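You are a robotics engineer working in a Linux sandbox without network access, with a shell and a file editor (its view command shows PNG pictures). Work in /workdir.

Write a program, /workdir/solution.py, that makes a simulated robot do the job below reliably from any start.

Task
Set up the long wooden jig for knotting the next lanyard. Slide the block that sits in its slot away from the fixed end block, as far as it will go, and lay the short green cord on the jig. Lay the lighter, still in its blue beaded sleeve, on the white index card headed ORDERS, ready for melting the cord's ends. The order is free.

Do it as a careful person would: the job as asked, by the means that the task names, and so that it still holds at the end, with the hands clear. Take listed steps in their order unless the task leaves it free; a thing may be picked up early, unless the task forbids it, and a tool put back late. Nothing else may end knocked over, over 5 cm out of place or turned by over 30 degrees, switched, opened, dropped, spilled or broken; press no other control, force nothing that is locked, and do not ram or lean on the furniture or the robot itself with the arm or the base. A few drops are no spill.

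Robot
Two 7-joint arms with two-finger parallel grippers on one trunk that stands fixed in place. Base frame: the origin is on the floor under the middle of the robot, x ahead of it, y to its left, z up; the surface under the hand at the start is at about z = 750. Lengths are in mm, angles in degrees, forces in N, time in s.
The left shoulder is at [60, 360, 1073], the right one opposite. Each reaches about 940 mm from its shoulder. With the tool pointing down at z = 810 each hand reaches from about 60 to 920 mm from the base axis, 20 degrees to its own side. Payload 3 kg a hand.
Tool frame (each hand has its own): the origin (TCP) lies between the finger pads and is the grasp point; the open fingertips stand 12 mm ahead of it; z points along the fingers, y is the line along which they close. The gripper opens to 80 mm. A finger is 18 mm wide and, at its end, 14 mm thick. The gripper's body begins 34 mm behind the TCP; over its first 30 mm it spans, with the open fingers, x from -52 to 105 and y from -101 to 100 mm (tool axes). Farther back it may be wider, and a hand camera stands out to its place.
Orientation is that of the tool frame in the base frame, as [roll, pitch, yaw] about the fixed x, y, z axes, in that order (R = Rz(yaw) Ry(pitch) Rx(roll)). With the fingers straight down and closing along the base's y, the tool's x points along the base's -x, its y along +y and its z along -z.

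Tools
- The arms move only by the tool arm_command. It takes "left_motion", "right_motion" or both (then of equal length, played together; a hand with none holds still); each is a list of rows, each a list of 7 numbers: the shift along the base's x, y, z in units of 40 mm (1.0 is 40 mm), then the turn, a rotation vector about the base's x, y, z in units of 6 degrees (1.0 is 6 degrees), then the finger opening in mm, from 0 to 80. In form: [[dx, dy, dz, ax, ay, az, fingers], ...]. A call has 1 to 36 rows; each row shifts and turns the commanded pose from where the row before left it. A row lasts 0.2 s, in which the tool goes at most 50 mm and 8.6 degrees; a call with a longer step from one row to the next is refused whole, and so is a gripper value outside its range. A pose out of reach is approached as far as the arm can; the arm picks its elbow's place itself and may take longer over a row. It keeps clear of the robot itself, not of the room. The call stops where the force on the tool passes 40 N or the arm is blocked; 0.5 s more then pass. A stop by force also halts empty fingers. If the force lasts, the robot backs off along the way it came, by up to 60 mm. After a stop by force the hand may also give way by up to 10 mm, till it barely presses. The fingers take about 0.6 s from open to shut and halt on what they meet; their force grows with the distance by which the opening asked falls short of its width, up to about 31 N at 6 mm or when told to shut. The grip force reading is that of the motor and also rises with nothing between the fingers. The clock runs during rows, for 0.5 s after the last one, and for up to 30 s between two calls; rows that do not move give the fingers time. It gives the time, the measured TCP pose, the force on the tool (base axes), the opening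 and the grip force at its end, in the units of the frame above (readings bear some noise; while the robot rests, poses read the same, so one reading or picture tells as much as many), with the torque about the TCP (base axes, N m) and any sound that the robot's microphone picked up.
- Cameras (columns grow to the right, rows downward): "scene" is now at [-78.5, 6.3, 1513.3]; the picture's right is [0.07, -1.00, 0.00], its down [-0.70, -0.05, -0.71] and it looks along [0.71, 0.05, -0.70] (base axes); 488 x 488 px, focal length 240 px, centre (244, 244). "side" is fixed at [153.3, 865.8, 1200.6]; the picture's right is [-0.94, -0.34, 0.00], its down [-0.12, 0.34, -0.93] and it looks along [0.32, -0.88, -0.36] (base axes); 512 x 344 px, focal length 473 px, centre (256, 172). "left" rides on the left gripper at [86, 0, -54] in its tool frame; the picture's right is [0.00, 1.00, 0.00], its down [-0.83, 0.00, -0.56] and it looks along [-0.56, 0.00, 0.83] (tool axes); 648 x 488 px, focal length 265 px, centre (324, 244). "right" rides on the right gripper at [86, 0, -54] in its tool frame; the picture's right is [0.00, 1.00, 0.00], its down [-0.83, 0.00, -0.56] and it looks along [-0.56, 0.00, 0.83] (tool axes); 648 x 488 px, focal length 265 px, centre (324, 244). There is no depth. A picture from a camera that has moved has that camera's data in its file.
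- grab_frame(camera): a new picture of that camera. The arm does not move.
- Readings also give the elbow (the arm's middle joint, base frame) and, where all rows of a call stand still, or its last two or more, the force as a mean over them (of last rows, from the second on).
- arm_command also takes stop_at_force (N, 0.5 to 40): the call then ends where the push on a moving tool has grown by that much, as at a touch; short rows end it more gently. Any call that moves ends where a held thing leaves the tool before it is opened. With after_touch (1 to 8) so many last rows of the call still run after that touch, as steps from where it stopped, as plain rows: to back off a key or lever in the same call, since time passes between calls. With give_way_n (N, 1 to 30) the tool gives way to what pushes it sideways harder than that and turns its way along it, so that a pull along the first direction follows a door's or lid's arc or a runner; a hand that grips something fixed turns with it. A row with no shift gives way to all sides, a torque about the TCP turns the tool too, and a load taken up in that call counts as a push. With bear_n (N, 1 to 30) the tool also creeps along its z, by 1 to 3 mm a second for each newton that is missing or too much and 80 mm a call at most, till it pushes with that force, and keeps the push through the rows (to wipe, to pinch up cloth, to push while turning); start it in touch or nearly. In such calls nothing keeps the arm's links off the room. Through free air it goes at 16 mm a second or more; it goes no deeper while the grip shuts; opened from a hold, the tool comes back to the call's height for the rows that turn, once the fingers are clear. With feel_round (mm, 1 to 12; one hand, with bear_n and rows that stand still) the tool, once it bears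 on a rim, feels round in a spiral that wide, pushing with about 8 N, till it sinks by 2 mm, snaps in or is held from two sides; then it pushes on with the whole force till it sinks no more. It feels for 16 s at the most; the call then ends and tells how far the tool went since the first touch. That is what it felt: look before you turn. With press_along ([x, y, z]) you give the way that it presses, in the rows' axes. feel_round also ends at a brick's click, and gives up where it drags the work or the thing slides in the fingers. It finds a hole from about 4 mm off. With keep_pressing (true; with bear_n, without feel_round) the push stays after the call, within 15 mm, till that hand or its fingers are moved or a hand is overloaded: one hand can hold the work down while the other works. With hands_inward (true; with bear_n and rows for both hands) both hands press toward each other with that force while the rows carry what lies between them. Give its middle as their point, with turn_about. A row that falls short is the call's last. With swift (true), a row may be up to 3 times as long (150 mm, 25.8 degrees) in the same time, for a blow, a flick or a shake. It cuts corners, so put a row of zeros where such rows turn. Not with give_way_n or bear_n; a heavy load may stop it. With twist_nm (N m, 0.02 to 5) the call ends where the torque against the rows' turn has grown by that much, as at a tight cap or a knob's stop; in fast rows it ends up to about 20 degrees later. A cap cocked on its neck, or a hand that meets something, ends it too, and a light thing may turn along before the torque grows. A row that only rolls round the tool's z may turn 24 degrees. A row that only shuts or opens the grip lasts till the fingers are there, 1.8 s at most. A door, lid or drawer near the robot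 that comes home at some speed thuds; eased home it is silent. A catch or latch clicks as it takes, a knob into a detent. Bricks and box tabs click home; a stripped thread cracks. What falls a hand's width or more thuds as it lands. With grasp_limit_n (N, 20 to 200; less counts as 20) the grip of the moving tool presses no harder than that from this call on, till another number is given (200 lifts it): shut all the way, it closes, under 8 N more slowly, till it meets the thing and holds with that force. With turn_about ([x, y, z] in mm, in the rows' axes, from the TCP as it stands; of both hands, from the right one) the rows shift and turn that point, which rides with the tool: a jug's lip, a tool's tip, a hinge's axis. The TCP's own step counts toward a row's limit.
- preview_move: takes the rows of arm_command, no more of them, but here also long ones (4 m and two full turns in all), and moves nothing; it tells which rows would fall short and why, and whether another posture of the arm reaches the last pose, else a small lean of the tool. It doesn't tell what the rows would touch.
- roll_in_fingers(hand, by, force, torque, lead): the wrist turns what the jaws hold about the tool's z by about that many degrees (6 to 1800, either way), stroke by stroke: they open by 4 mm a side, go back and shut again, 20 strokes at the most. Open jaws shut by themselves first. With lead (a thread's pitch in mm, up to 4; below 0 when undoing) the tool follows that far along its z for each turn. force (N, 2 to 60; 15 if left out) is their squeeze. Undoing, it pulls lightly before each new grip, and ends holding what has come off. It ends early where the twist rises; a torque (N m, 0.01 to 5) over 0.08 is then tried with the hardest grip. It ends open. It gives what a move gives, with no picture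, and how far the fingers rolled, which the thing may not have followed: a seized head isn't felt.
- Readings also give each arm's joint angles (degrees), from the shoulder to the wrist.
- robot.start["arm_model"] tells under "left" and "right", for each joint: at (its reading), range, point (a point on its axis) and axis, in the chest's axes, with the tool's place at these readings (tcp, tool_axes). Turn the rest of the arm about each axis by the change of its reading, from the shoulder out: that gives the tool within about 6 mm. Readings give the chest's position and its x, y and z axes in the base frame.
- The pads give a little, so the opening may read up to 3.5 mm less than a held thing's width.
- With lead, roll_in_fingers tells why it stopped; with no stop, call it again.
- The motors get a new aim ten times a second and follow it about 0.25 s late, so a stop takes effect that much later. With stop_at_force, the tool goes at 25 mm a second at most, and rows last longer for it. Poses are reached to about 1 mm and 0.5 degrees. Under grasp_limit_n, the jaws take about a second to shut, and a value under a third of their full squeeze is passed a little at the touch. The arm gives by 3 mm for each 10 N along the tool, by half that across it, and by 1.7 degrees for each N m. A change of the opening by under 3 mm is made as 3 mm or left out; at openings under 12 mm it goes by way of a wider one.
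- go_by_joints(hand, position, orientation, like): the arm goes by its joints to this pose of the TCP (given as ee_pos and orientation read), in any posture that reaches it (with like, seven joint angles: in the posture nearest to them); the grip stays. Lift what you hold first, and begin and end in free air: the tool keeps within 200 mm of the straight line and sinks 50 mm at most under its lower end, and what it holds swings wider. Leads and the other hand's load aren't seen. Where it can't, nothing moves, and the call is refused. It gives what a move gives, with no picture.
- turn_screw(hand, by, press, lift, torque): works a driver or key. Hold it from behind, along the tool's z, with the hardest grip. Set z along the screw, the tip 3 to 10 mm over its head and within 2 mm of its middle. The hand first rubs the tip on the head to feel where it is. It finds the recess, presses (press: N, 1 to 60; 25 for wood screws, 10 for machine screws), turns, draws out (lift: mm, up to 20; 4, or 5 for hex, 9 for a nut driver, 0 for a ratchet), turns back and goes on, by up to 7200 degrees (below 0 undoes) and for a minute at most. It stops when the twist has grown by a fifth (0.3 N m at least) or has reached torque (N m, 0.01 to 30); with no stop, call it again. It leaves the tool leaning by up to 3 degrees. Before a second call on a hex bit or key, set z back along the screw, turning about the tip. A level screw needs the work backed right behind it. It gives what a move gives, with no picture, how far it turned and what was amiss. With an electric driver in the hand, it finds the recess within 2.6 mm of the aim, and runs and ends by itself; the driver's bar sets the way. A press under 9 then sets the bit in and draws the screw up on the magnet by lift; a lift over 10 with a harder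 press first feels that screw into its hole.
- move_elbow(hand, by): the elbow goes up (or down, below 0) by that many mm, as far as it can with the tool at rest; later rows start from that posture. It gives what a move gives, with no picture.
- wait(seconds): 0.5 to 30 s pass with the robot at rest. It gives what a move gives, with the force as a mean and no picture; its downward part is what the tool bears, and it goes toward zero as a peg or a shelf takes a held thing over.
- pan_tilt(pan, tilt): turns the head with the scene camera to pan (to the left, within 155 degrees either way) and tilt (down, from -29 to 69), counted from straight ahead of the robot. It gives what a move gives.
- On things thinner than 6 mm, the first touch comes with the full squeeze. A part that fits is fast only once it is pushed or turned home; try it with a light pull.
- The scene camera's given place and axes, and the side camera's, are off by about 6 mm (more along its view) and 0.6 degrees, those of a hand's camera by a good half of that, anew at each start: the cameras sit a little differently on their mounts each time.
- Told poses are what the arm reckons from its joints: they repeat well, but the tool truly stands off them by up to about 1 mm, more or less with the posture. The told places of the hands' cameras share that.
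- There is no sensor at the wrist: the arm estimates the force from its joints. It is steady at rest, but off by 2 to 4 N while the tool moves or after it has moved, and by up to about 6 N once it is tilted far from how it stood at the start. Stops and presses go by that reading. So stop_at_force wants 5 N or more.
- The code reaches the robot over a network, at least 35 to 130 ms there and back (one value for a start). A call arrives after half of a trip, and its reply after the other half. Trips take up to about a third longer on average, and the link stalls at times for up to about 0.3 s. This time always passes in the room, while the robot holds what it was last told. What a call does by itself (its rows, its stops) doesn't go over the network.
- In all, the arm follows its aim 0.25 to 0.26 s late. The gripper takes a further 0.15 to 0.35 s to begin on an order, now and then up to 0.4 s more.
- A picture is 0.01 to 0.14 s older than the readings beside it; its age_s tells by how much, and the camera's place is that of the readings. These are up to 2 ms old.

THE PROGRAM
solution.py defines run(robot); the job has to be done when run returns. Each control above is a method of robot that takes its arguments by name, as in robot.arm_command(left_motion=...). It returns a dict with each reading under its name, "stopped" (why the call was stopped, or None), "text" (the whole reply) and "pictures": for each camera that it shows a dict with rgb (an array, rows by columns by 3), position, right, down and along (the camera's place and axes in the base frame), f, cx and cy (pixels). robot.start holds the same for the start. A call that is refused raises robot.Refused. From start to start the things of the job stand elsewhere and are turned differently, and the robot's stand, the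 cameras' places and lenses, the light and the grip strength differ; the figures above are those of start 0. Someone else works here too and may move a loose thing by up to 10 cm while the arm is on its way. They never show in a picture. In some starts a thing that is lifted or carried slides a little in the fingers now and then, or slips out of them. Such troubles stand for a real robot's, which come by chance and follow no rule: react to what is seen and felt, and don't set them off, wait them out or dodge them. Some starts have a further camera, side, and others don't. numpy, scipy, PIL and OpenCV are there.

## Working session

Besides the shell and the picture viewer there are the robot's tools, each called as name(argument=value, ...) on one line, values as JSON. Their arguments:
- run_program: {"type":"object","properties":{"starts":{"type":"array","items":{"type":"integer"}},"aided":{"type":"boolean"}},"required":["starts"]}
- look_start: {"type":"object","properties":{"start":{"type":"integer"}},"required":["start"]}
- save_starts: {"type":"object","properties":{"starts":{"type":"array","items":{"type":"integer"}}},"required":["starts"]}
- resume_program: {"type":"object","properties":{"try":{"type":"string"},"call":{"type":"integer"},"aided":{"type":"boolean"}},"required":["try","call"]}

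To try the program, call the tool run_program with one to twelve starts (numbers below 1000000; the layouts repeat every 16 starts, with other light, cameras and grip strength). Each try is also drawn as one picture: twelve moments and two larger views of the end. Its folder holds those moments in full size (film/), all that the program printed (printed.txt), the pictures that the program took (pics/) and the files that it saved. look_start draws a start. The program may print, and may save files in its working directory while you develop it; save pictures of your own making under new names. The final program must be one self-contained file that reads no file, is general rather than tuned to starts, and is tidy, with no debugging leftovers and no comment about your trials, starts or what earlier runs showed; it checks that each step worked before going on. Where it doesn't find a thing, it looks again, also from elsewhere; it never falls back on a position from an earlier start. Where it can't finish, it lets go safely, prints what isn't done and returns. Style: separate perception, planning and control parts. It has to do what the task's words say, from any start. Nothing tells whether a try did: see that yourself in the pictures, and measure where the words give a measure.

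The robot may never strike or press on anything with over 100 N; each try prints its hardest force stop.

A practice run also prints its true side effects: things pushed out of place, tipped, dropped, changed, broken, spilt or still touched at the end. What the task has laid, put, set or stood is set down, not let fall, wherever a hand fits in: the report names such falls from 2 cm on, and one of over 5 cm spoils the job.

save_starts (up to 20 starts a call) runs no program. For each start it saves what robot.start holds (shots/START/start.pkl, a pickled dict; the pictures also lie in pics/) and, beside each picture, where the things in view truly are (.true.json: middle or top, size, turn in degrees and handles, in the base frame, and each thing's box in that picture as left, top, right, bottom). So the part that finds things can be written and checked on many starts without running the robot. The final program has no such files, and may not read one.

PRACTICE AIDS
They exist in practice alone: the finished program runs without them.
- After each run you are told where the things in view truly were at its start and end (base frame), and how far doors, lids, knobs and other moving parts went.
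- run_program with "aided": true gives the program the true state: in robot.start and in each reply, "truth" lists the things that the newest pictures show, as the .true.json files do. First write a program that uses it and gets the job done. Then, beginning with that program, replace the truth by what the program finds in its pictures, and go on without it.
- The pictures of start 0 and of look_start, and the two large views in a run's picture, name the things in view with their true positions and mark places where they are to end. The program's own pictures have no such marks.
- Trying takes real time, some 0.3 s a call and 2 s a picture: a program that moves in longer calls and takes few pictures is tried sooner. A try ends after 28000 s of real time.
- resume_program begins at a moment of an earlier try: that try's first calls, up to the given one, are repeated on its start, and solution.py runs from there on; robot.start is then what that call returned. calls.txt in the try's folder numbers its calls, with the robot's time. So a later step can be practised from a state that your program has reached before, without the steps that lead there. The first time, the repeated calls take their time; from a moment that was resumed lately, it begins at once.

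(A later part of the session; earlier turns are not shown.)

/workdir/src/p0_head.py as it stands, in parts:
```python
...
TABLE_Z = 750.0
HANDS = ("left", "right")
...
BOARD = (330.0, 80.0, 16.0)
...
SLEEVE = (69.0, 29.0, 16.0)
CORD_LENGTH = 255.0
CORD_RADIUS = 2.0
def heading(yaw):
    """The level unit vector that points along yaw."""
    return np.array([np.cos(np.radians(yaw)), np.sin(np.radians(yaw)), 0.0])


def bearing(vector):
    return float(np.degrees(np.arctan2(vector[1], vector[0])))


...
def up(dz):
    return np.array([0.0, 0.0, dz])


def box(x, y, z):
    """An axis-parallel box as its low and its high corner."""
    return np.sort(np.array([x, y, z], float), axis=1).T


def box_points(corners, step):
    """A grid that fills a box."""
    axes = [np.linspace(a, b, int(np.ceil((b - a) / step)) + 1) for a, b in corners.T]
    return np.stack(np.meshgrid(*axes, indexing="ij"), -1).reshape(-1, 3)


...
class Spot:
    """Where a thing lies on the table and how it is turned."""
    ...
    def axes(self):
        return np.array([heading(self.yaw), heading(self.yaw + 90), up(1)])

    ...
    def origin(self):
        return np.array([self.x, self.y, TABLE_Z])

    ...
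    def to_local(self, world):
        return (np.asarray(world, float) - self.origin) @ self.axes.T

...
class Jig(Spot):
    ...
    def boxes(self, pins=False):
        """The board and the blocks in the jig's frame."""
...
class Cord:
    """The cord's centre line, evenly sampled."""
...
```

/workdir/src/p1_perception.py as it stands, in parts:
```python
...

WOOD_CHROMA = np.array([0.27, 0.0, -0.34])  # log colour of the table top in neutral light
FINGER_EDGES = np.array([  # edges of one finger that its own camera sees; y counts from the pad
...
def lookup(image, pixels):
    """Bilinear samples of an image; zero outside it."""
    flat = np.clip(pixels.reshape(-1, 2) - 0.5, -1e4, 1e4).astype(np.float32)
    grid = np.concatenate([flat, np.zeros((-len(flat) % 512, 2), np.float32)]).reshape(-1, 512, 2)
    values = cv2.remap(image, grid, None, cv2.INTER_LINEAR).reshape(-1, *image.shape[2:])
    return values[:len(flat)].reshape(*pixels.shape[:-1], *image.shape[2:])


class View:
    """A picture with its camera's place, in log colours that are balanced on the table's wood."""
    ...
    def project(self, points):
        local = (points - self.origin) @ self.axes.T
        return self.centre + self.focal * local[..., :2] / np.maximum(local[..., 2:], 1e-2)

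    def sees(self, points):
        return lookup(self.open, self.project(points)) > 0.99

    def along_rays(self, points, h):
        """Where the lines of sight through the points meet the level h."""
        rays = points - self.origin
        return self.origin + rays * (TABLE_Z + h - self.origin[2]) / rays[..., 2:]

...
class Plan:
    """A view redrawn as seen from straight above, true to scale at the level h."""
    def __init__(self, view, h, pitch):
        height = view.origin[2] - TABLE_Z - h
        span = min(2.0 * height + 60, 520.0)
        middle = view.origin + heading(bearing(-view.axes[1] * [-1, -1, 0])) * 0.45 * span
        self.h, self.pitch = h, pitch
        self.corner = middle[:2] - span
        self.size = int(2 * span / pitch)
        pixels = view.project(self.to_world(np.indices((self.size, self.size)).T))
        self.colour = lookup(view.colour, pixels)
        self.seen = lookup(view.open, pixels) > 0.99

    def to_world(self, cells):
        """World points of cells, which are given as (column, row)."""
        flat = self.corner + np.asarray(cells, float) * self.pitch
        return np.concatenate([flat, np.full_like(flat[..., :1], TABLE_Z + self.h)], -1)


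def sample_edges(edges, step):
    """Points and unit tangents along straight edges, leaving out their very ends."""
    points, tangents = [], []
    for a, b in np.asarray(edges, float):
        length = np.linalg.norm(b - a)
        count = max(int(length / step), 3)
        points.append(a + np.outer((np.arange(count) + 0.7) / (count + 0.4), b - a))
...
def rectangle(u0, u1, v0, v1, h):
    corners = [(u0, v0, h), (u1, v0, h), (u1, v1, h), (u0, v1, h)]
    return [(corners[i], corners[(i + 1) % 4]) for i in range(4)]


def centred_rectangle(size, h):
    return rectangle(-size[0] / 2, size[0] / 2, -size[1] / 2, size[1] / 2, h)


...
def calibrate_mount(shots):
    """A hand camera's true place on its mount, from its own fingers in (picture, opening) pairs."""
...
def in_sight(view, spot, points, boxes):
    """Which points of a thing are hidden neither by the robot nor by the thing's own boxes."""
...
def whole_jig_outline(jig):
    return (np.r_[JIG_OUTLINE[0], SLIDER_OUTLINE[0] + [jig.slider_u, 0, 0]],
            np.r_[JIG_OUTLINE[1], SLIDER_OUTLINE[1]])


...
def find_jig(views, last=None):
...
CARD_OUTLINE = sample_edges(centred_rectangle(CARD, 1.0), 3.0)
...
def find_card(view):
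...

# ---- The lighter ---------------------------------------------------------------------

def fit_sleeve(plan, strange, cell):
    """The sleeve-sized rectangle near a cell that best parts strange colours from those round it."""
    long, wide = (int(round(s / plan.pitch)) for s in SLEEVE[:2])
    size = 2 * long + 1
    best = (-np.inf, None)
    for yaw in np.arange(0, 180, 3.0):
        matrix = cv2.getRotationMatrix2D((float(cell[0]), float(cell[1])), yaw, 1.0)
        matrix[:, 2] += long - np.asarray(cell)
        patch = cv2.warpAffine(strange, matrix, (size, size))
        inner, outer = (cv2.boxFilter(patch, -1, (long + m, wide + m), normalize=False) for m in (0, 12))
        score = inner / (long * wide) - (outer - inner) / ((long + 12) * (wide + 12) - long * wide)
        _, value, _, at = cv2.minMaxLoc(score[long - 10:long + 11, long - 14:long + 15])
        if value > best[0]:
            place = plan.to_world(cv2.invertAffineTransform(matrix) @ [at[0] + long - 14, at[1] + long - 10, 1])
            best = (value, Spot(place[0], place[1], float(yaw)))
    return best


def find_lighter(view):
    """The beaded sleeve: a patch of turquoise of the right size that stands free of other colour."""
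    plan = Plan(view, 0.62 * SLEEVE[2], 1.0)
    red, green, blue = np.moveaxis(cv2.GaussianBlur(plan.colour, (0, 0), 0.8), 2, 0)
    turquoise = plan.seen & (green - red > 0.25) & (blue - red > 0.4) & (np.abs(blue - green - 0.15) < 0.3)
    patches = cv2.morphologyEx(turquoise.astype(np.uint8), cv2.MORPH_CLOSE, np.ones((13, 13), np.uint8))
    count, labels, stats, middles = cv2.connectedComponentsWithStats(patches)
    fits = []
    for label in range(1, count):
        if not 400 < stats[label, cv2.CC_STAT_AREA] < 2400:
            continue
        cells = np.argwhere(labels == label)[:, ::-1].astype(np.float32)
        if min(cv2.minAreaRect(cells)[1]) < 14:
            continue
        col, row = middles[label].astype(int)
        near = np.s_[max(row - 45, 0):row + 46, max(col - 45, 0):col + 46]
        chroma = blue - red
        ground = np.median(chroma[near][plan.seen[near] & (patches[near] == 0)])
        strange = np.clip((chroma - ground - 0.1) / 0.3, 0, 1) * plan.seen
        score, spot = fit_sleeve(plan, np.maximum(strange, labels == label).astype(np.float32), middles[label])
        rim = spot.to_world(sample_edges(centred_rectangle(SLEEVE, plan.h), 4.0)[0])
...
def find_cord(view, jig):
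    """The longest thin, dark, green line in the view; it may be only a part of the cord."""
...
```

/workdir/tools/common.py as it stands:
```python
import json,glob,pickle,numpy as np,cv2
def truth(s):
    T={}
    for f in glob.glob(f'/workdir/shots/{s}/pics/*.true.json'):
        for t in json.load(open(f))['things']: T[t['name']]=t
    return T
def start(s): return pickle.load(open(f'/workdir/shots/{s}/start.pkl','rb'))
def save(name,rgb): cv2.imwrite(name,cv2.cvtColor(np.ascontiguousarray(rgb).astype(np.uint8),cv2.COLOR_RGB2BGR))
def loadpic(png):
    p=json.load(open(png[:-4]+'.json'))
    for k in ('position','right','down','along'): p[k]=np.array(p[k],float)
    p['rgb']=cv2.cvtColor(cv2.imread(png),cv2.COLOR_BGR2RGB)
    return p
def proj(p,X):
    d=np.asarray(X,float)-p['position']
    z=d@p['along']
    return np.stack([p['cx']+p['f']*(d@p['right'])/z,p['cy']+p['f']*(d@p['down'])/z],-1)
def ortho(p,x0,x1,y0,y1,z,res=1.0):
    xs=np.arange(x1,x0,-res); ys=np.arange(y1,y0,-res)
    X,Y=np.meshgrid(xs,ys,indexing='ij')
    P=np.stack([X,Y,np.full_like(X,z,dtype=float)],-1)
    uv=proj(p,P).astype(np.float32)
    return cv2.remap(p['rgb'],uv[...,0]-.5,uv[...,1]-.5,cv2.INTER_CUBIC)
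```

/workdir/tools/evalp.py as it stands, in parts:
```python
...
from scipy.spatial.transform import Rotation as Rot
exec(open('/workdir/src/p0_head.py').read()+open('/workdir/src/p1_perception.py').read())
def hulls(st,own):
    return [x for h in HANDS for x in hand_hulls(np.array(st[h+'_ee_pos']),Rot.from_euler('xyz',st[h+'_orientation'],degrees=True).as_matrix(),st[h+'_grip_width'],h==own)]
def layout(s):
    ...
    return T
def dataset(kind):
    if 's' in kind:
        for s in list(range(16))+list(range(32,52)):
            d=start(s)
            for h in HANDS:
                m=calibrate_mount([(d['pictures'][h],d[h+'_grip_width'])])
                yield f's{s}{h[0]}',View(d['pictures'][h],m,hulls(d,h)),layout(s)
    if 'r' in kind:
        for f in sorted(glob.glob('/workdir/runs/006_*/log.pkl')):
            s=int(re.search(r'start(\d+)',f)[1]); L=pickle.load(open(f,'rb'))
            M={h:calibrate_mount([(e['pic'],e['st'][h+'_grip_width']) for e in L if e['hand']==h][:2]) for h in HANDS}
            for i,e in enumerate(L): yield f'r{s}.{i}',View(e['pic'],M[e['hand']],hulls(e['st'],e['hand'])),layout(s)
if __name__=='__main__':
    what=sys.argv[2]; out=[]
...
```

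```bash
cd /workdir/tools; cat > cache.py <<'E'
from evalp import *
import os
def raw():
    out=[]
    for s in list(range(16))+list(range(32,52)):
        d=start(s)
        for h in HANDS:
            m=calibrate_mount([(d['pictures'][h],d[h+'_grip_width'])])
            out.append((f's{s}{h[0]}',d['pictures'][h],m,{k:v for k,v in d.items() if k not in('pictures',)},h,layout(s)))
    for f in sorted(glob.glob('/workdir/runs/006_*/log.pkl')):
        s=int(re.search(r'start(\d+)',f)[1]); L=pickle.load(open(f,'rb'))
        M={h:calibrate_mount([(e['pic'],e['st'][h+'_grip_width']) for e in L if e['hand']==h][:2]) for h in HANDS}
        for i,e in enumerate(L): out.append((f'r{s}.{i}',e['pic'],M[e['hand']],e['st'],e['hand'],layout(s)))
    return out
if __name__=='__main__': pickle.dump(raw(),open('/workdir/pics/cache.pkl','wb'))
E
time python3 cache.py; python3 - <<'E'
p='/workdir/tools/evalp.py'; s=open(p).read()
i=s.index('def dataset'); j=s.index("if __name__")
s=s[:i]+'''def dataset(pat):
    for n,pic,m,st,h,T in pickle.load(open('/workdir/pics/cache.pkl','rb')):
        if re.match(pat,n): yield n,View(pic,m,hulls(st,h)),T
def show(v): return np.ascontiguousarray(np.clip(np.exp(v.colour)*110,0,255).astype(np.uint8))
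def dots(im,v,P,c=(0,255,0)):
    for q in v.project(P): 
        if 0<=q[0]<im.shape[1] and 0<=q[1]<im.shape[0]: im[int(q[1]),int(q[0])]=c
def grid(ims,cols,name='/workdir/pics/m.png',scale=1):
    H=max(i.shape[0] for i in ims); W=max(i.shape[1] for i in ims)
    ims=[np.pad(i,((0,H-i.shape[0]),(0,W-i.shape[1]),(0,0))) for i in ims]; ims+=[np.zeros_like(ims[0])]*(-len(ims)%cols)
    m=np.concatenate([np.concatenate(ims[i:i+cols],1) for i in range(0,len(ims),cols)],0)
    save(name,cv2.resize(m,None,fx=scale,fy=scale,interpolation=cv2.INTER_AREA if scale<1 else cv2.INTER_CUBIC))
def label(im,t): cv2.putText(im,t,(3,14),0,0.5,(255,255,0),1); return im
'''+s[j:]
open(p,'w').write(s)
E
cat > t1.py <<'E'
from evalp import *
ims=[]
for n,v,T in dataset(r'r18\.[017]|r23\.2|r16\.6|r19\.7'):
    im=show(v); j=find_jig([v]); c=find_card(v); o=find_cord(v,j)
    if j: dots(im,v,j.to_world(whole_jig_outline(j)[0]))
    if c: dots(im,v,c.to_world(CARD_OUTLINE[0]),(255,0,255))
    if o: dots(im,v,o.points,(255,255,0))
    ims.append(label(im,n))
grid(ims,3)
print(sorted(T))
E
python3 t1.py
```

```text
['beaded sleeve', 'bottle cap', 'bracelet jig', 'candle lid', 'index card', 'left sunglasses arm', 'lighter', 'paracord', 'paracord offcut', 'pepper dial', 'pepper shaker', 'right sunglasses arm', 'salt dial', 'salt shaker', 'shaker lid', 'sliding block']
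real	0m17.772s
user	0m16.023s
sys	0m2.200s
```

View /workdir/pics/m.png

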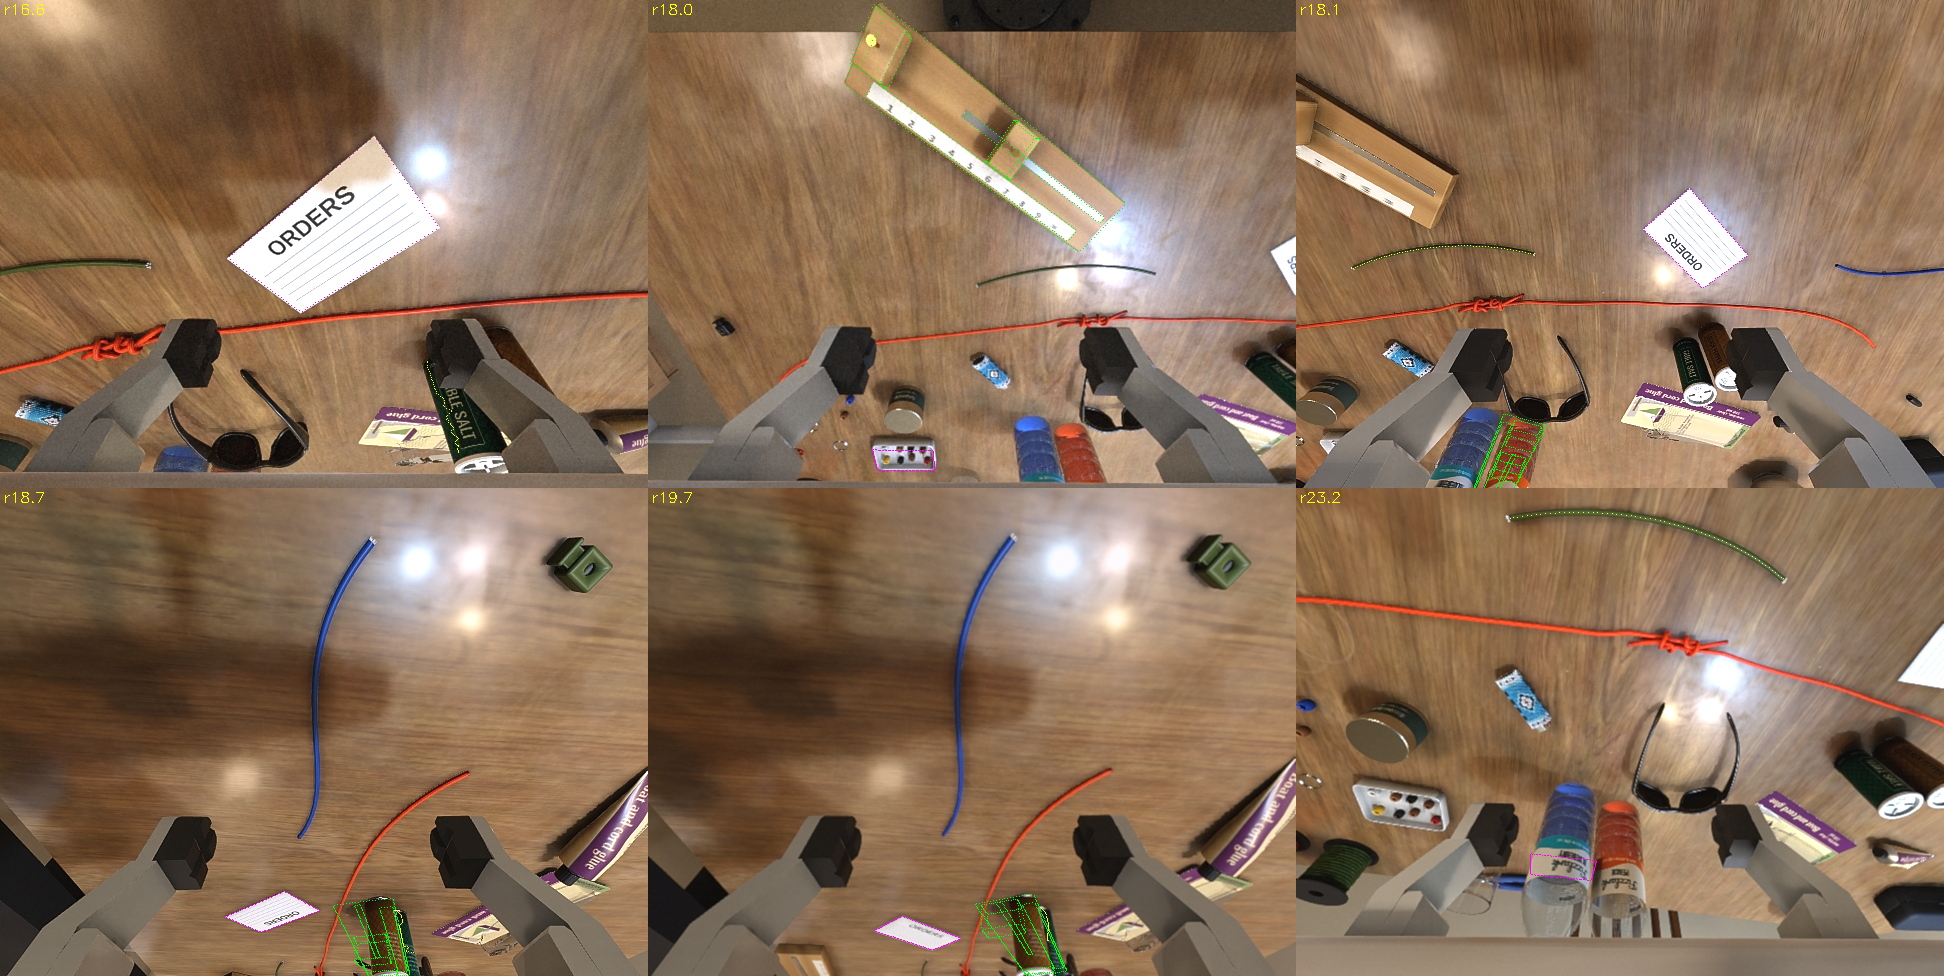

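```bash
cd /workdir/tools; cat > t1.py <<'E'
from evalp import *
ims=[]
for n,v,T in dataset(r'r18\.[345]|r29\.[45]|r16.7'):
    j=T['bracelet jig']; tj=Jig(*j['centre'][:2],j['yaw'],12.7)
    j=find_jig([v]); S=3
    im=cv2.resize(show(v),None,fx=S,fy=S,interpolation=cv2.INTER_CUBIC)
    P=whole_jig_outline(j)[0]; P=P[in_sight(v,j,P,j.boxes())]
    q=v.project(j.to_world(P))*S
    for x,y in q: cv2.circle(im,(int(x),int(y)),1,(0,0,255),-1)
    c=(v.project(j.to_world([12,8,30]))*S).astype(int); x0=np.clip(c[0]-320,0,648*S-640); y0=np.clip(c[1]-250,0,488*S-500)
    ims.append(label(np.ascontiguousarray(im[y0:y0+500,x0:x0+640]),n+f' s{j.slider_u}'))
grid(ims,3)
print(T['sliding block'],T['bracelet jig'])
E
python3 t1.py
```

```text
{'name': 'sliding block', 'centre': [381.0, -74.0, 780.0], 'handles': [[381.0, -74.0, 784.0]], 'moves': 'slides', 'axis': [-0.49, 0.87, 0.0], 'now': 0.0, 'shut_open': [0.0, 102.0]} {'name': 'bracelet jig', 'centre': [394.0, -81.0, 780.0], 'size': [330.0, 80.0, 60.0], 'yaw': 120.0, 'tilt': 0, 'foot_top_z': [750.0, 810.0]}
```

View /workdir/pics/m.png

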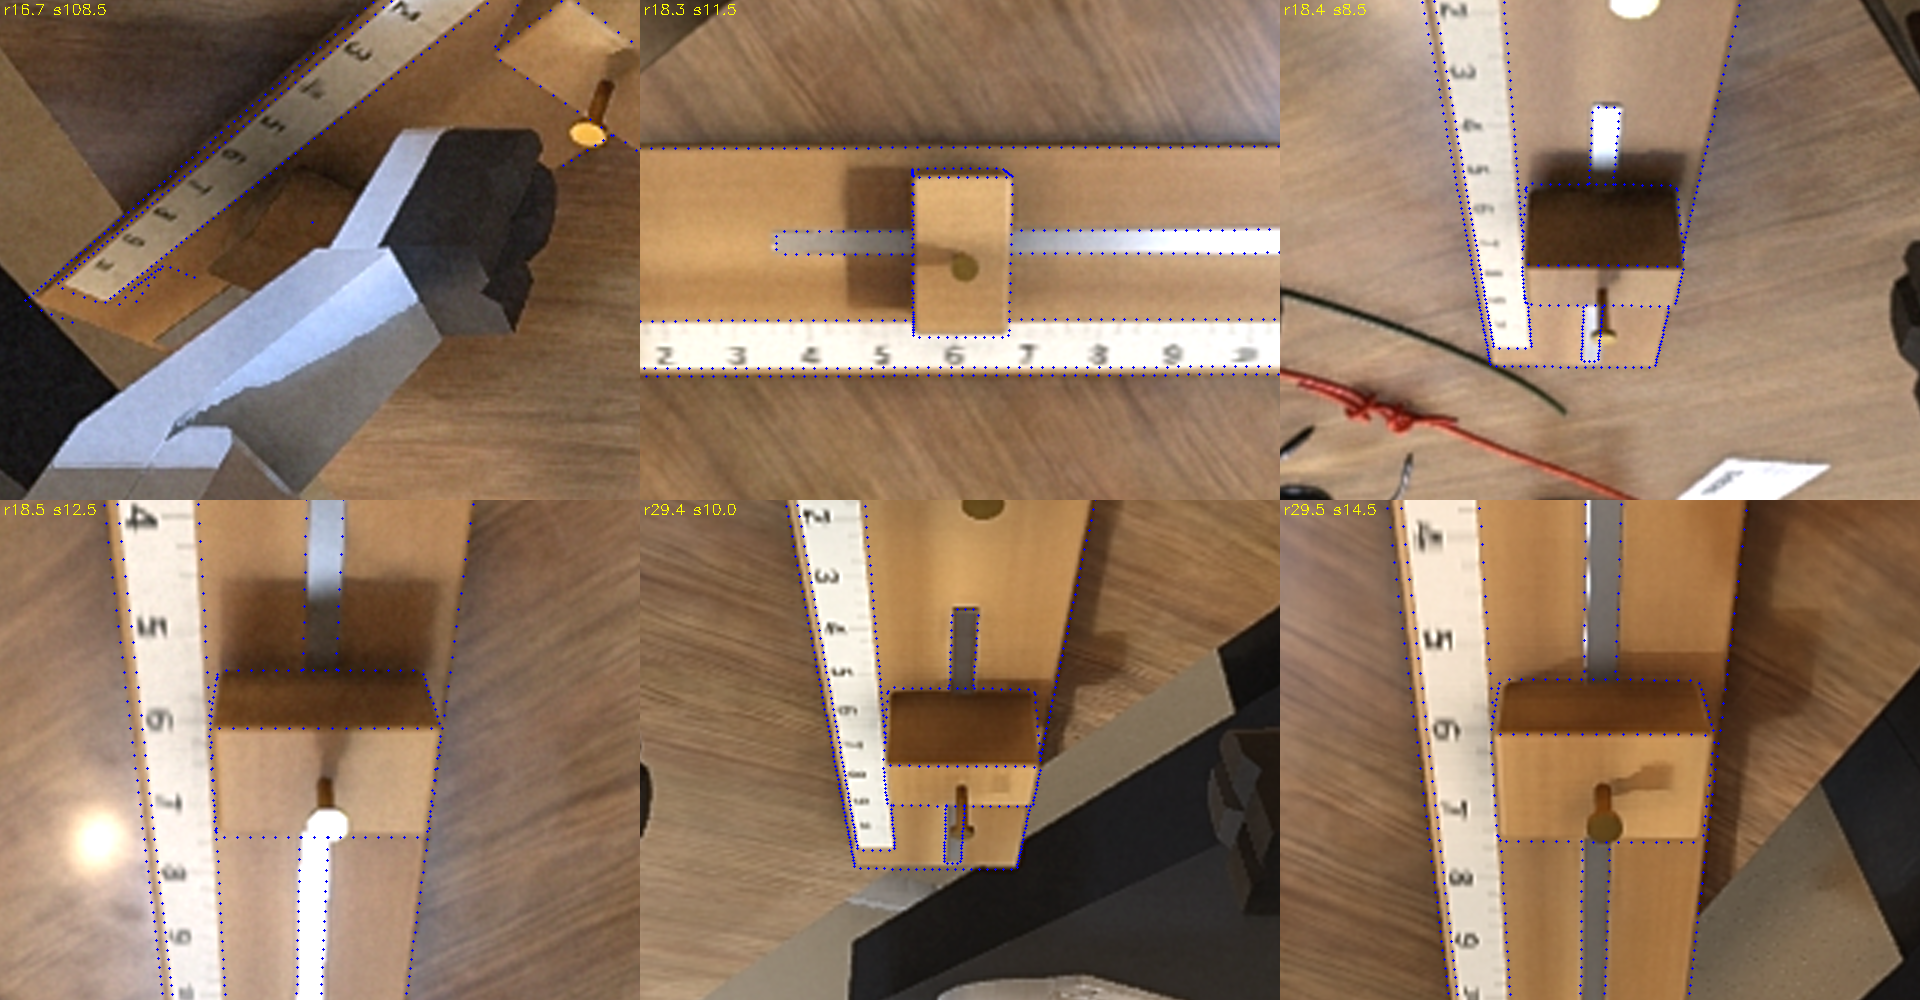

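```bash
cd /workdir/tools; cat > t1.py <<'E'
from evalp import *
ims=[]
for n,v,T in dataset(r'r\d+\.[02]|s[0-7]r'):
    c=T['beaded sleeve']; tc=Spot(*c['centre'][:2],c['yaw']-90)
    g=np.stack(np.meshgrid(np.arange(-60,60,.4),np.arange(-40,40,.4)),-1); P=tc.to_world(np.dstack([g,np.full(g.shape[:2],10.)]))
    col=lookup(v.colour,v.project(P)); im=np.ascontiguousarray(np.clip(np.exp(col)*110,0,255).astype(np.uint8))
    f=find_lighter(v)
    if f:
        q=(tc.to_local(f.to_world(np.array(centred_rectangle(SLEEVE,0))[:,0]))[:,:2]+[60,40])/.4
        cv2.polylines(im,[q.astype(np.int32)],True,(0,255,0))
    k=col[85:115,95:125].reshape(-1,3); k=np.median(k,0)
    ims.append(label(im,n+f' g-r {k[1]-k[0]:.2f} b-g {k[2]-k[1]:.2f}'))
grid(ims,6)
print(T['beaded sleeve'],T['lighter'])
E
python3 t1.py; ls ../runs/004_start5/pics ../runs/005_start11/pics
```

```text
{'name': 'beaded sleeve', 'centre': [825.0, -101.0, 758.0], 'size': [29.0, 16.0, 69.0], 'yaw': 130.0, 'tilt': 90, 'foot_top_z': [750.0, 766.0], 'box': [32, 320, 88, 351]} {'name': 'lighter', 'centre': [829.0, -97.0, 758.0], 'size': [24.0, 12.0, 76.0], 'yaw': 130.0, 'tilt': 90, 'foot_top_z': [752.0, 764.0]}
../runs/004_start5/pics:
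000_left.json
000_left.png
000_right.json
000_right.png
000_scene.json
000_scene.png
000_side.json
000_side.png
004_left.json
004_left.png
005_right.json
005_right.png
008_left.json
008_left.png
009_right.json
009_right.png
025_right.json
025_right.png
032_right.json
032_right.png
033_scene.json
033_scene.png
035_right.json
035_right.png
036_scene.json
036_scene.png
038_right.json
038_right.png
040_right.json
040_right.png
042_right.json
042_right.png
045_right.json
045_right.png
047_right.json
047_right.png
049_right.json
049_right.png
051_right.json
051_right.png
054_right.json
054_right.png
056_right.json
056_right.png
060_left.json
060_left.png
064_right.json
064_right.png
068_right.json
068_right.png
070_right.json
070_right.png
075_right.json
075_right.png
076_side.json
076_side.png
078_right.json
078_right.png
080_right.json
080_right.png
085_right.json
085_right.png

../runs/005_start11/pics:
000_left.json
000_left.png
000_right.json
000_right.png
000_scene.json
000_scene.png
000_side.json
000_side.png
004_right.json
004_right.png
005_left.json
005_left.png
008_right.json
008_right.png
009_left.json
009_left.png
025_left.json
025_left.png
032_left.json
032_left.png
033_scene.json
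033_scene.png
035_left.json
035_left.png
036_scene.json
036_scene.png
038_left.json
038_left.png
040_left.json
040_left.png
042_left.json
042_left.png
045_left.json
045_left.png
047_left.json
047_left.png
049_left.json
049_left.png
051_left.json
051_left.png
054_left.json
054_left.png
056_left.json
056_left.png
060_right.json
060_right.png
```

View /workdir/pics/m.png

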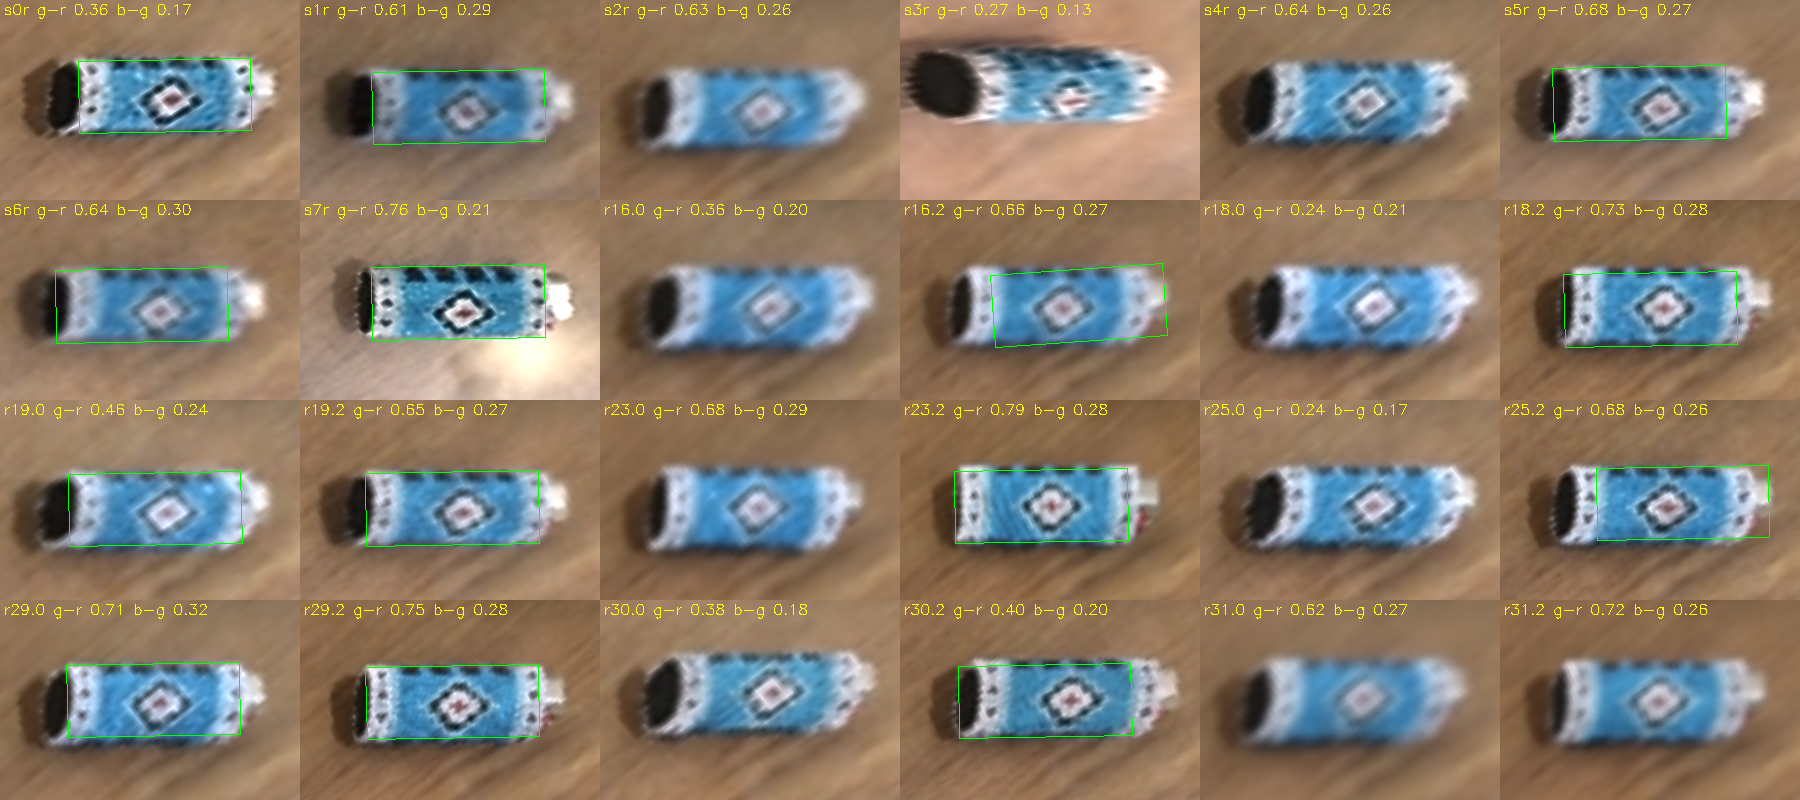

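```bash
cd /workdir/tools; cat > t1.py <<'E'
from evalp import *
ims=[]
for n,v,T in dataset(r'r\d+\.[0123]$|s[0-9]r'):
    c=T['paracord offcut']; mid=np.array(c['centre'])+[-7,0,0]; mid[2]=752
    tc=Spot(*mid[:2],95)
    g=np.stack(np.meshgrid(np.arange(-30,30,1.),np.arange(-15,15,.5)),-1); P=tc.to_world(np.dstack([g,np.full(g.shape[:2],2.)]))
    if not v.sees(P).all(): continue
    col=lookup(v.colour,v.project(P))
    k=col[...,0].argmin(0); core=np.median(col[k,np.arange(len(k))],0); gr=np.median(col.reshape(-1,3),0); d=core-gr
    print(n,f'd{np.linalg.norm(v.origin-mid):.0f} dark {-d[0]:.2f} dg-r {d[1]-d[0]:.2f} dg-b {d[1]-d[2]:.2f} | abs {core[1]-core[0]:.2f} {core[1]-core[2]:.2f} | ground {gr.round(2)}')
E
python3 t1.py
```

```text
s0r d446 dark 2.08 dg-r 0.22 dg-b 0.39 | abs 0.20 0.32 | ground [0.62 0.59 0.66]
s1r d391 dark 1.02 dg-r 0.20 dg-b 0.20 | abs 0.12 0.22 | ground [0.34 0.25 0.23]
s2r d390 dark 1.09 dg-r 0.06 dg-b 0.14 | abs 0.04 0.09 | ground [0.58 0.56 0.61]
s4r d421 dark 1.60 dg-r 0.16 dg-b 0.29 | abs 0.09 0.32 | ground [0.67 0.59 0.56]
s5r d427 dark 1.44 dg-r 0.24 dg-b 0.14 | abs 0.24 0.05 | ground [0.51 0.52 0.61]
s6r d438 dark 1.19 dg-r 0.18 dg-b 0.09 | abs 0.20 -0.01 | ground [0.58 0.6  0.69]
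s7r d466 dark 1.10 dg-r 0.30 dg-b 0.64 | abs 0.10 0.86 | ground [ 0.31  0.12 -0.1 ]
s8r d502 dark 1.08 dg-r 0.06 dg-b 0.10 | abs -0.01 0.13 | ground [0.46 0.38 0.36]
s9r d511 dark 1.80 dg-r 0.27 dg-b 0.34 | abs 0.26 0.29 | ground [0.5  0.49 0.54]
r16.0 d444 dark 1.10 dg-r 0.08 dg-b 0.22 | abs -0.01 0.31 | ground [0.46 0.37 0.28]
r16.1 d425 dark 1.07 dg-r 0.10 dg-b 0.61 | abs -0.15 0.99 | ground [ 0.02 -0.23 -0.62]
r16.2 d324 dark 0.99 dg-r 0.21 dg-b 0.18 | abs 0.15 0.14 | ground [0.37 0.31 0.35]
r16.3 d361 dark 1.28 dg-r 0.18 dg-b 0.42 | abs -0.01 0.61 | ground [ 0.37  0.18 -0.01]
r18.0 d395 dark 1.23 dg-r 0.12 dg-b 0.37 | abs 0.02 0.42 | ground [0.59 0.49 0.44]
r18.1 d427 dark 1.25 dg-r 0.26 dg-b 0.69 | abs -0.03 1.07 | ground [ 0.14 -0.15 -0.52]
r18.2 d294 dark 1.03 dg-r 0.26 dg-b 0.35 | abs 0.09 0.51 | ground [ 0.32  0.15 -0.01]
r19.0 d467 dark 1.37 dg-r 0.07 dg-b 0.29 | abs 0.00 0.29 | ground [0.61 0.55 0.54]
r19.1 d404 dark 0.88 dg-r 0.20 dg-b 0.46 | abs -0.06 0.80 | ground [ 0.14 -0.12 -0.45]
r19.2 d349 dark 1.22 dg-r 0.22 dg-b 0.21 | abs 0.16 0.18 | ground [0.46 0.4  0.42]
r19.3 d407 dark 1.35 dg-r 0.17 dg-b 0.73 | abs -0.07 1.06 | ground [ 0.3   0.05 -0.28]
r23.0 d365 dark 0.84 dg-r 0.15 dg-b 0.29 | abs 0.01 0.41 | ground [0.4  0.26 0.13]
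r23.1 d440 dark 0.72 dg-r 0.23 dg-b 0.40 | abs -0.07 0.79 | ground [ 0.26 -0.04 -0.43]
r23.2 d290 dark 0.73 dg-r 0.31 dg-b 0.36 | abs 0.07 0.65 | ground [ 0.28  0.04 -0.26]
r23.3 d400 dark 1.20 dg-r 0.18 dg-b 0.61 | abs -0.05 0.90 | ground [ 0.33  0.1  -0.18]
r25.0 d439 dark 1.51 dg-r 0.08 dg-b 0.40 | abs -0.02 0.45 | ground [0.53 0.44 0.39]
r25.1 d430 dark 1.06 dg-r 0.20 dg-b 0.64 | abs -0.08 1.02 | ground [ 0.08 -0.19 -0.58]
r25.2 d318 dark 1.21 dg-r 0.21 dg-b 0.34 | abs 0.12 0.36 | ground [0.42 0.33 0.32]
r25.3 d335 dark 1.25 dg-r 0.16 dg-b 0.69 | abs -0.06 0.96 | ground [ 0.36  0.14 -0.13]
r29.0 d400 dark 1.30 dg-r 0.07 dg-b 0.57 | abs -0.01 0.63 | ground [0.51 0.44 0.38]
r29.1 d431 dark 0.85 dg-r 0.24 dg-b 0.45 | abs -0.03 0.83 | ground [ 0.15 -0.13 -0.51]
r29.2 d298 dark 1.05 dg-r 0.20 dg-b 0.50 | abs 0.02 0.65 | ground [0.33 0.15 0.  ]
r29.3 d385 dark 1.52 dg-r 0.10 dg-b 0.73 | abs -0.06 0.90 | ground [0.44 0.29 0.12]
r30.0 d439 dark 1.47 dg-r 0.15 dg-b 0.42 | abs 0.05 0.47 | ground [0.52 0.42 0.37]
r30.1 d418 dark 1.03 dg-r 0.19 dg-b 0.56 | abs -0.09 0.94 | ground [ 0.11 -0.16 -0.54]
r30.2 d319 dark 1.23 dg-r 0.28 dg-b 0.32 | abs 0.16 0.36 | ground [0.39 0.28 0.23]
r30.3 d348 dark 1.23 dg-r 0.18 dg-b 0.74 | abs -0.07 1.05 | ground [ 0.32  0.07 -0.23]
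r31.0 d423 dark 0.90 dg-r 0.04 dg-b 0.17 | abs -0.07 0.30 | ground [0.46 0.35 0.22]
r31.1 d455 dark 0.86 dg-r 0.19 dg-b 0.44 | abs -0.08 0.81 | ground [ 0.11 -0.16 -0.54]
r31.2 d303 dark 0.82 dg-r 0.20 dg-b 0.20 | abs 0.04 0.33 | ground [0.38 0.22 0.09]
r31.3 d420 dark 0.94 dg-r 0.18 dg-b 0.42 | abs -0.11 0.79 | ground [ 0.26 -0.03 -0.41]
```

```bash
cd /workdir; python3 - <<'E'
p='src/p1_perception.py'; s=open(p).read()
i=s.index('# ---- The lighter'); 
s=s[:i]+'''# ---- The lighter ---------------------------------------------------------------------

def fit_sleeve(plan, turquoise, middle):
    """The turn that puts the turquoise band between two pale ends, with bare ground alongside."""
    def mirrored(u, v):
        points = box_points(box(u, v, (plan.h, plan.h)), 2.0)
        return np.concatenate([points * [a, b, 1] for a in (1, -1) for b in (1, -1)])

    band, ends, sides = mirrored((0, 21), (1, 12)), mirrored((26, 32), (1, 11)), mirrored((0, 32), (18, 24))
    coolness = plan.colour[..., 2] - plan.colour[..., 0]
    ground = np.median(plan.read(coolness, Spot(*middle, 0.0).to_world(sample_edges(rectangle(-50, 50, -50, 50, 0), 4)[0])))
    strange = np.clip((coolness - ground) / 0.3, 0, 1)

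    def score(spot):
        def mean(image, zone):
            return plan.read(image, spot.to_world(zone)).mean()
        return (mean(turquoise, band) - mean(turquoise, sides) - 0.5 * mean(turquoise, ends)
                + 0.5 * (mean(strange, ends) - mean(strange, sides)))

    spots = [Spot(*(middle + v * heading(yaw + 90)[:2]), yaw) for yaw in np.arange(0, 180, 2.0) for v in (-2, 0, 2)]
    spot = max(spots, key=score)
    pale = np.percentile(plan.read(plan.colour, spot.to_world(ends))[:, 0], 60)
    return score(spot), spot, pale - np.percentile(plan.read(plan.colour, spot.to_world(band))[:, 0], 30)


def find_lighter(view):
    """The lighter's beaded sleeve, known by its turquoise band and its white ends."""
    plan = Plan(view, 0.75 * SLEEVE[2], 1.0)
    red, green, blue = plan.bands()
    turquoise = plan.seen & (green - red > 0.25) & (blue - red > 0.45) & (np.abs(blue - green - 0.28) < 0.25)
    patches = cv2.morphologyEx(turquoise.astype(np.uint8), cv2.MORPH_CLOSE, np.ones((9, 9), np.uint8))
    fits = []
    for contour in cv2.findContours(patches, cv2.RETR_EXTERNAL, cv2.CHAIN_APPROX_SIMPLE)[0]:
        hull = cv2.convexHull(contour)
        moments = cv2.moments(hull)
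        if not 700 < moments["m00"] < 2000:
            continue
        middle = plan.to_world([moments["m10"] / moments["m00"], moments["m01"] / moments["m00"]])[:2]
        filled = cv2.fillConvexPoly(np.zeros(patches.shape, np.float32), hull, 1.0)
        score, spot, paler = fit_sleeve(plan, filled, middle)
        rim = spot.to_world(sample_edges(centred_rectangle(SLEEVE, plan.h), 4.0)[0])
        if DEBUG: print('   lighter', middle.round(), round(moments["m00"]), round(score, 2), round(paler, 2), view.sees(rim).mean())
        if score > 0.7 and paler > 0.3 and view.sees(rim).mean() > 0.9:
            fits.append((score, spot))
    return max(fits, key=lambda fit: fit[0])[1] if fits else None


# ---- The cord ------------------------------------------------------------------------

def centre_line(cells, weights):
    """Order the cells of a thin, bent patch along it and average them in short pieces."""
    index = np.full(cells.max(0) + 3, -1)
    index[cells[:, 0], cells[:, 1]] = np.arange(len(cells))
    graph = sparse.csr_matrix((len(cells), len(cells)))
    for step in ((1, 0), (0, 1), (1, 1), (1, -1), (2, 1), (1, 2), (2, -1), (1, -2)):
        other = index[cells[:, 0] + step[0], cells[:, 1] + step[1]]
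        linked = np.flatnonzero(other >= 0)
        graph += sparse.csr_matrix((np.full(len(linked), np.hypot(*step)), (linked, other[linked])), graph.shape)
    end = dijkstra(graph, directed=False, indices=0).argmax()
    station = dijkstra(graph, directed=False, indices=end)
    piece = (station / 4).astype(int)
    mass = np.bincount(piece, weights)
    sums = np.column_stack([np.bincount(piece, weights * c) for c in cells.T])
    line = sums[mass > 0] / mass[mass > 0, None]
    line[1:-1] = ndimage.uniform_filter1d(line, 3, axis=0)[1:-1]
    return line


def green_lines(plan):
    """Centre lines of the thin, dark, green streaks on lighter ground."""
    red, green, blue = plan.bands()
    disc = cv2.getStructuringElement(cv2.MORPH_ELLIPSE, (13, 13))
    dark = cv2.morphologyEx(red, cv2.MORPH_BLACKHAT, disc)
    greener = cv2.morphologyEx(green - (red + blue) / 2, cv2.MORPH_TOPHAT, disc)
    streak = plan.seen & (dark > 0.25) & (greener > 0.06) & (green - red > -0.2) & (green - blue > -0.15)
    bridged = cv2.dilate(streak.astype(np.uint8), np.ones((3, 3), np.uint8))
    _, labels, stats, _ = cv2.connectedComponentsWithStats(bridged)
    for label in np.flatnonzero(stats[1:, cv2.CC_STAT_AREA] > 120) + 1:
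        cells = np.argwhere(labels == label)
        at = tuple(cells.T)
        line = plan.to_world(centre_line(cells, streak[at] * np.minimum(greener[at], 0.4) ** 2)[:, ::-1])
        if len(line) < 6:
            continue
        across = np.cross(np.gradient(line, axis=0), up(1))
        across *= 8 / np.linalg.norm(across, axis=1, keepdims=True)
        core, one, other = (plan.read(plan.colour, line + k * across) for k in (0, 1, -1))
        r, g, b = np.median(core - (one + other) / 2, axis=0)
        ground = np.median(np.minimum(one, other)[:, 0])
        width = streak[at].sum() / Cord(line).length
        c = np.median(core, axis=0)
        if DEBUG: print('   cord', line[len(line) // 2].round(), f'L{Cord(line).length:.0f} w{width:.1f} dark {-r:.2f} gr {g - r:.2f} gb {g - b:.2f} ground {ground:.2f} abs {c[1]-c[0]:.2f} {c[1]-c[2]:.2f}')
        if width < 8 and r < -0.3 and g - r > 0.0 and g - b > 0.0 and g - (r + b) / 2 > 0.08 and ground > -0.9:
            yield line


def join_lines(lines):
    """Lengthen the longest line by those that carry it on beyond a gap."""
    lines = sorted(lines, key=len)
    whole = lines.pop()
    for _ in range(2 * len(lines) + 2):
        whole = whole[::-1]
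        onward = heading(bearing(whole[-1] - whole[-5]))
        for index, piece in product(range(len(lines)), (np.s_[:], np.s_[::-1])):
            gap = lines[index][piece][0] - whole[-1]
            if -5 < gap @ onward < 50 and np.linalg.norm(np.cross(gap, onward)) < 6 + 0.3 * gap @ onward:
                whole = np.r_[whole, lines.pop(index)[piece]]
                break
    return whole


def rest_on_jig(view, points, jig):
    """Move points along their lines of sight onto the first thing that would bear the cord."""
    placed = view.along_rays(points, CORD_RADIUS)
    if jig:
        raised = view.along_rays(points, BOARD[2] + CORD_RADIUS)
        on_board = (np.abs(jig.to_local(raised)[:, :2]) < np.array(BOARD[:2]) / 2).all(1)
        placed[on_board] = raised[on_board]
    return placed


def find_cord(view, jig):
    """As much of the green cord as the view shows."""
    lines = list(green_lines(Plan(view, BOARD[2] / 2, 1.0)))
    if not lines:
        return None
    cord = Cord(rest_on_jig(view, join_lines(lines), jig))
    return cord if 0.25 * CORD_LENGTH < cord.length < 1.2 * CORD_LENGTH else None


# ---- Free space ----------------------------------------------------------------------

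def bare_table(view):
    """The pixels that show the table's wood, lit, shaded or shining, in wide smooth stretches."""
    smooth = cv2.GaussianBlur(view.colour, (0, 0), 1.0)
    red, green, blue = np.moveaxis(smooth, 2, 0)
    warm = green - blue
    woody = (np.abs(green - red + 0.45 * warm + 0.1) < 0.16) & (red > np.maximum(0.2 - 3 * warm, -1.2))
    steep = np.hypot(*np.gradient(smooth, axis=(0, 1))).max(2) > 0.13
    _, labels = cv2.connectedComponents((woody & ~steep & (view.open > 0)).astype(np.uint8), connectivity=4)
    rays = np.dstack([(np.indices(red.shape).T.swapaxes(0, 1)[..., ::-1] - view.centre) / view.focal, np.ones_like(red)])
    sinking = -(rays @ view.axes[:, 2])
    pixel_area = np.where(sinking > 0.3, ((view.origin[2] - TABLE_Z) / view.focal) ** 2 / np.maximum(sinking, 0.3) ** 3, 0)
    wide = np.bincount(labels.ravel(), pixel_area.ravel()) > 9000
    return (wide[labels] & (labels > 0) & (sinking > 0.3)).astype(np.float32)
'''
s=s.replace('''        middle = view.origin + heading(bearing(-view.axes[1] * [-1, -1, 0])) * 0.45 * span
''','''        middle = view.origin + heading(bearing(view.axes[1])) * 0.25 * span
''').replace("span = min(2.0 * height + 60, 520.0)","span = min(1.5 * height + 60, 480.0)")
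s=s.replace('''        return np.concatenate([flat, np.full_like(flat[..., :1], TABLE_Z + self.h)], -1)
''','''        return np.concatenate([flat, np.full_like(flat[..., :1], TABLE_Z + self.h)], -1)

    def read(self, image, points):
        return lookup(image, (points[..., :2] - self.corner) / self.pitch + 0.5)

    def bands(self):
        """Red, green and blue, with the grain smoothed away."""
        return np.moveaxis(cv2.GaussianBlur(self.colour, (0, 0), 0.8), 2, 0)
''')
s=s.replace("WOOD_CHROMA = ","DEBUG = False\nWOOD_CHROMA = ",1)
open(p,'w').write(s)
E
cd tools; cat > t1.py <<'E'
from evalp import *
ims=[]
for n,v,T in dataset(sys.argv[1]):
    im=show(v); b=bare_table(v)>0
    im[~b]=(0.5*im[~b]+[127,0,127]).astype(np.uint8)
    ims.append(label(im,n))
grid(ims,3,scale=.9)
E
python3 t1.py 'r(16|23|31)\.[126]'; python3 evalp.py 'r..\.[0123]$' lo
```

```text
r16.0 | lig 1.00 d554 [3.5 4.8] 4 | cord 1.00 L252 [-1.  1.] 0.2s
r16.1 | lig 0.00 d591 - | cord 1.00 L255 [ 2. -4.] 0.2s
r16.2 | lig 1.00 d399 [1.4 4. ] 0 | cord 1.00 L255 [-1. -1.] 0.2s
r16.3 | lig 0.00 d497 - | cord 0.80 L208 [-2. 25.] 0.2s
r18.0 | lig 1.00 d504 [5.4 4.6] 2 | cord 1.00 L254 [1. 3.] 0.2s
r18.1 | lig 0.58 d584 - | cord 1.00 L255 [ 0. -0.] 0.2s
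r18.2 | lig 1.00 d358 [2.9 3.9] 2 | cord 1.00 L255 [-0.  0.] 0.2s
r18.3 | lig 0.27 d495 - | cord 0.78 L165 [-0. 49.] 0.1s
r19.0 | lig 1.00 d563 [2.  5.9] 0 | cord 0.95 L255 [-1.  2.] 0.2s
r19.1 | lig 0.00 d568 - | cord 1.00 L251 [-3. -0.] 0.1s
r19.2 | lig 1.00 d406 [1.8 4.3] 2 | cord 1.00 L255 [-1.  0.] 0.2s
r19.3 | lig 0.00 d580 - | cord 0.95 L252 [-2.  3.] 0.2s
r23.0 | lig 1.00 d471 [-0.3  5.3] 4 | cord 1.00 L208 [  1. -22.] 0.2s
r23.1 | lig 1.00 d585 [ 2.2 11.9] -2 | cord 1.00 L251 [ 1. -0.] 0.2s
r23.2 | lig 1.00 d343 [-1.1  3.5] 0 | cord 1.00 L253 [-2. -1.] 0.2s
r23.3 | lig 0.00 d561 - | cord 1.00 L252 [-2. -0.] 0.2s
r25.0 | lig 1.00 d549 [4.8 4.4] 4 | cord 1.00 L255 [1. 3.] 0.2s
r25.1 | lig 0.00 d597 - | cord 1.00 L252 [-2. -0.] 0.2s
r25.2 | lig 1.00 d393 [3.1 3.5] 0 | cord 1.00 L255 [-0.  1.] 0.2s
r25.3 | lig 0.19 d483 - | cord 0.75 L194 [  4. -30.] 0.2s
r29.0 | lig 1.00 d509 [-0.1  3.6] 2 | cord 1.00 L190 [  4. -34.] 0.2s
r29.1 | lig 0.62 d587 - | cord 1.00 L252 [-1. -4.] 0.2s
r29.2 | lig 1.00 d365 [0.8 3. ] 0 | cord 1.00 L252 [ 1. -1.] 0.2s
r29.3 | lig 0.00 d521 - | cord 0.90 L231 [-2. 10.] 0.1s
r30.0 | lig 1.00 d550 [ 3.6 -1.1] 0 | cord 1.00 L255 [ 3. -1.] 0.2s
r30.1 | lig 0.00 d584 - | cord 1.00 L252 [-0. -1.] 0.2s
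r30.2 | lig 1.00 d393 [5.1 0.7] 2 | cord 1.00 L256 [2. 2.] 0.3s
r30.3 | lig 0.00 d509 - | cord 0.90 L237 [  2. -14.] 0.2s
r31.0 | lig 1.00 d545 [0.4 2.7] 4 | cord 1.00 L199 [  4. -28.] 0.2s
r31.1 | lig 0.00 d622 - | cord 1.00 L251 [-0. -0.] 0.1s
r31.2 | lig 1.00 d395 [0.1 2.6] 2 | cord 1.00 L252 [-0. -0.] 0.2s
r31.3 | lig 0.00 d604 - | cord 0.80 L197 [-1. 26.] 0.1s
```

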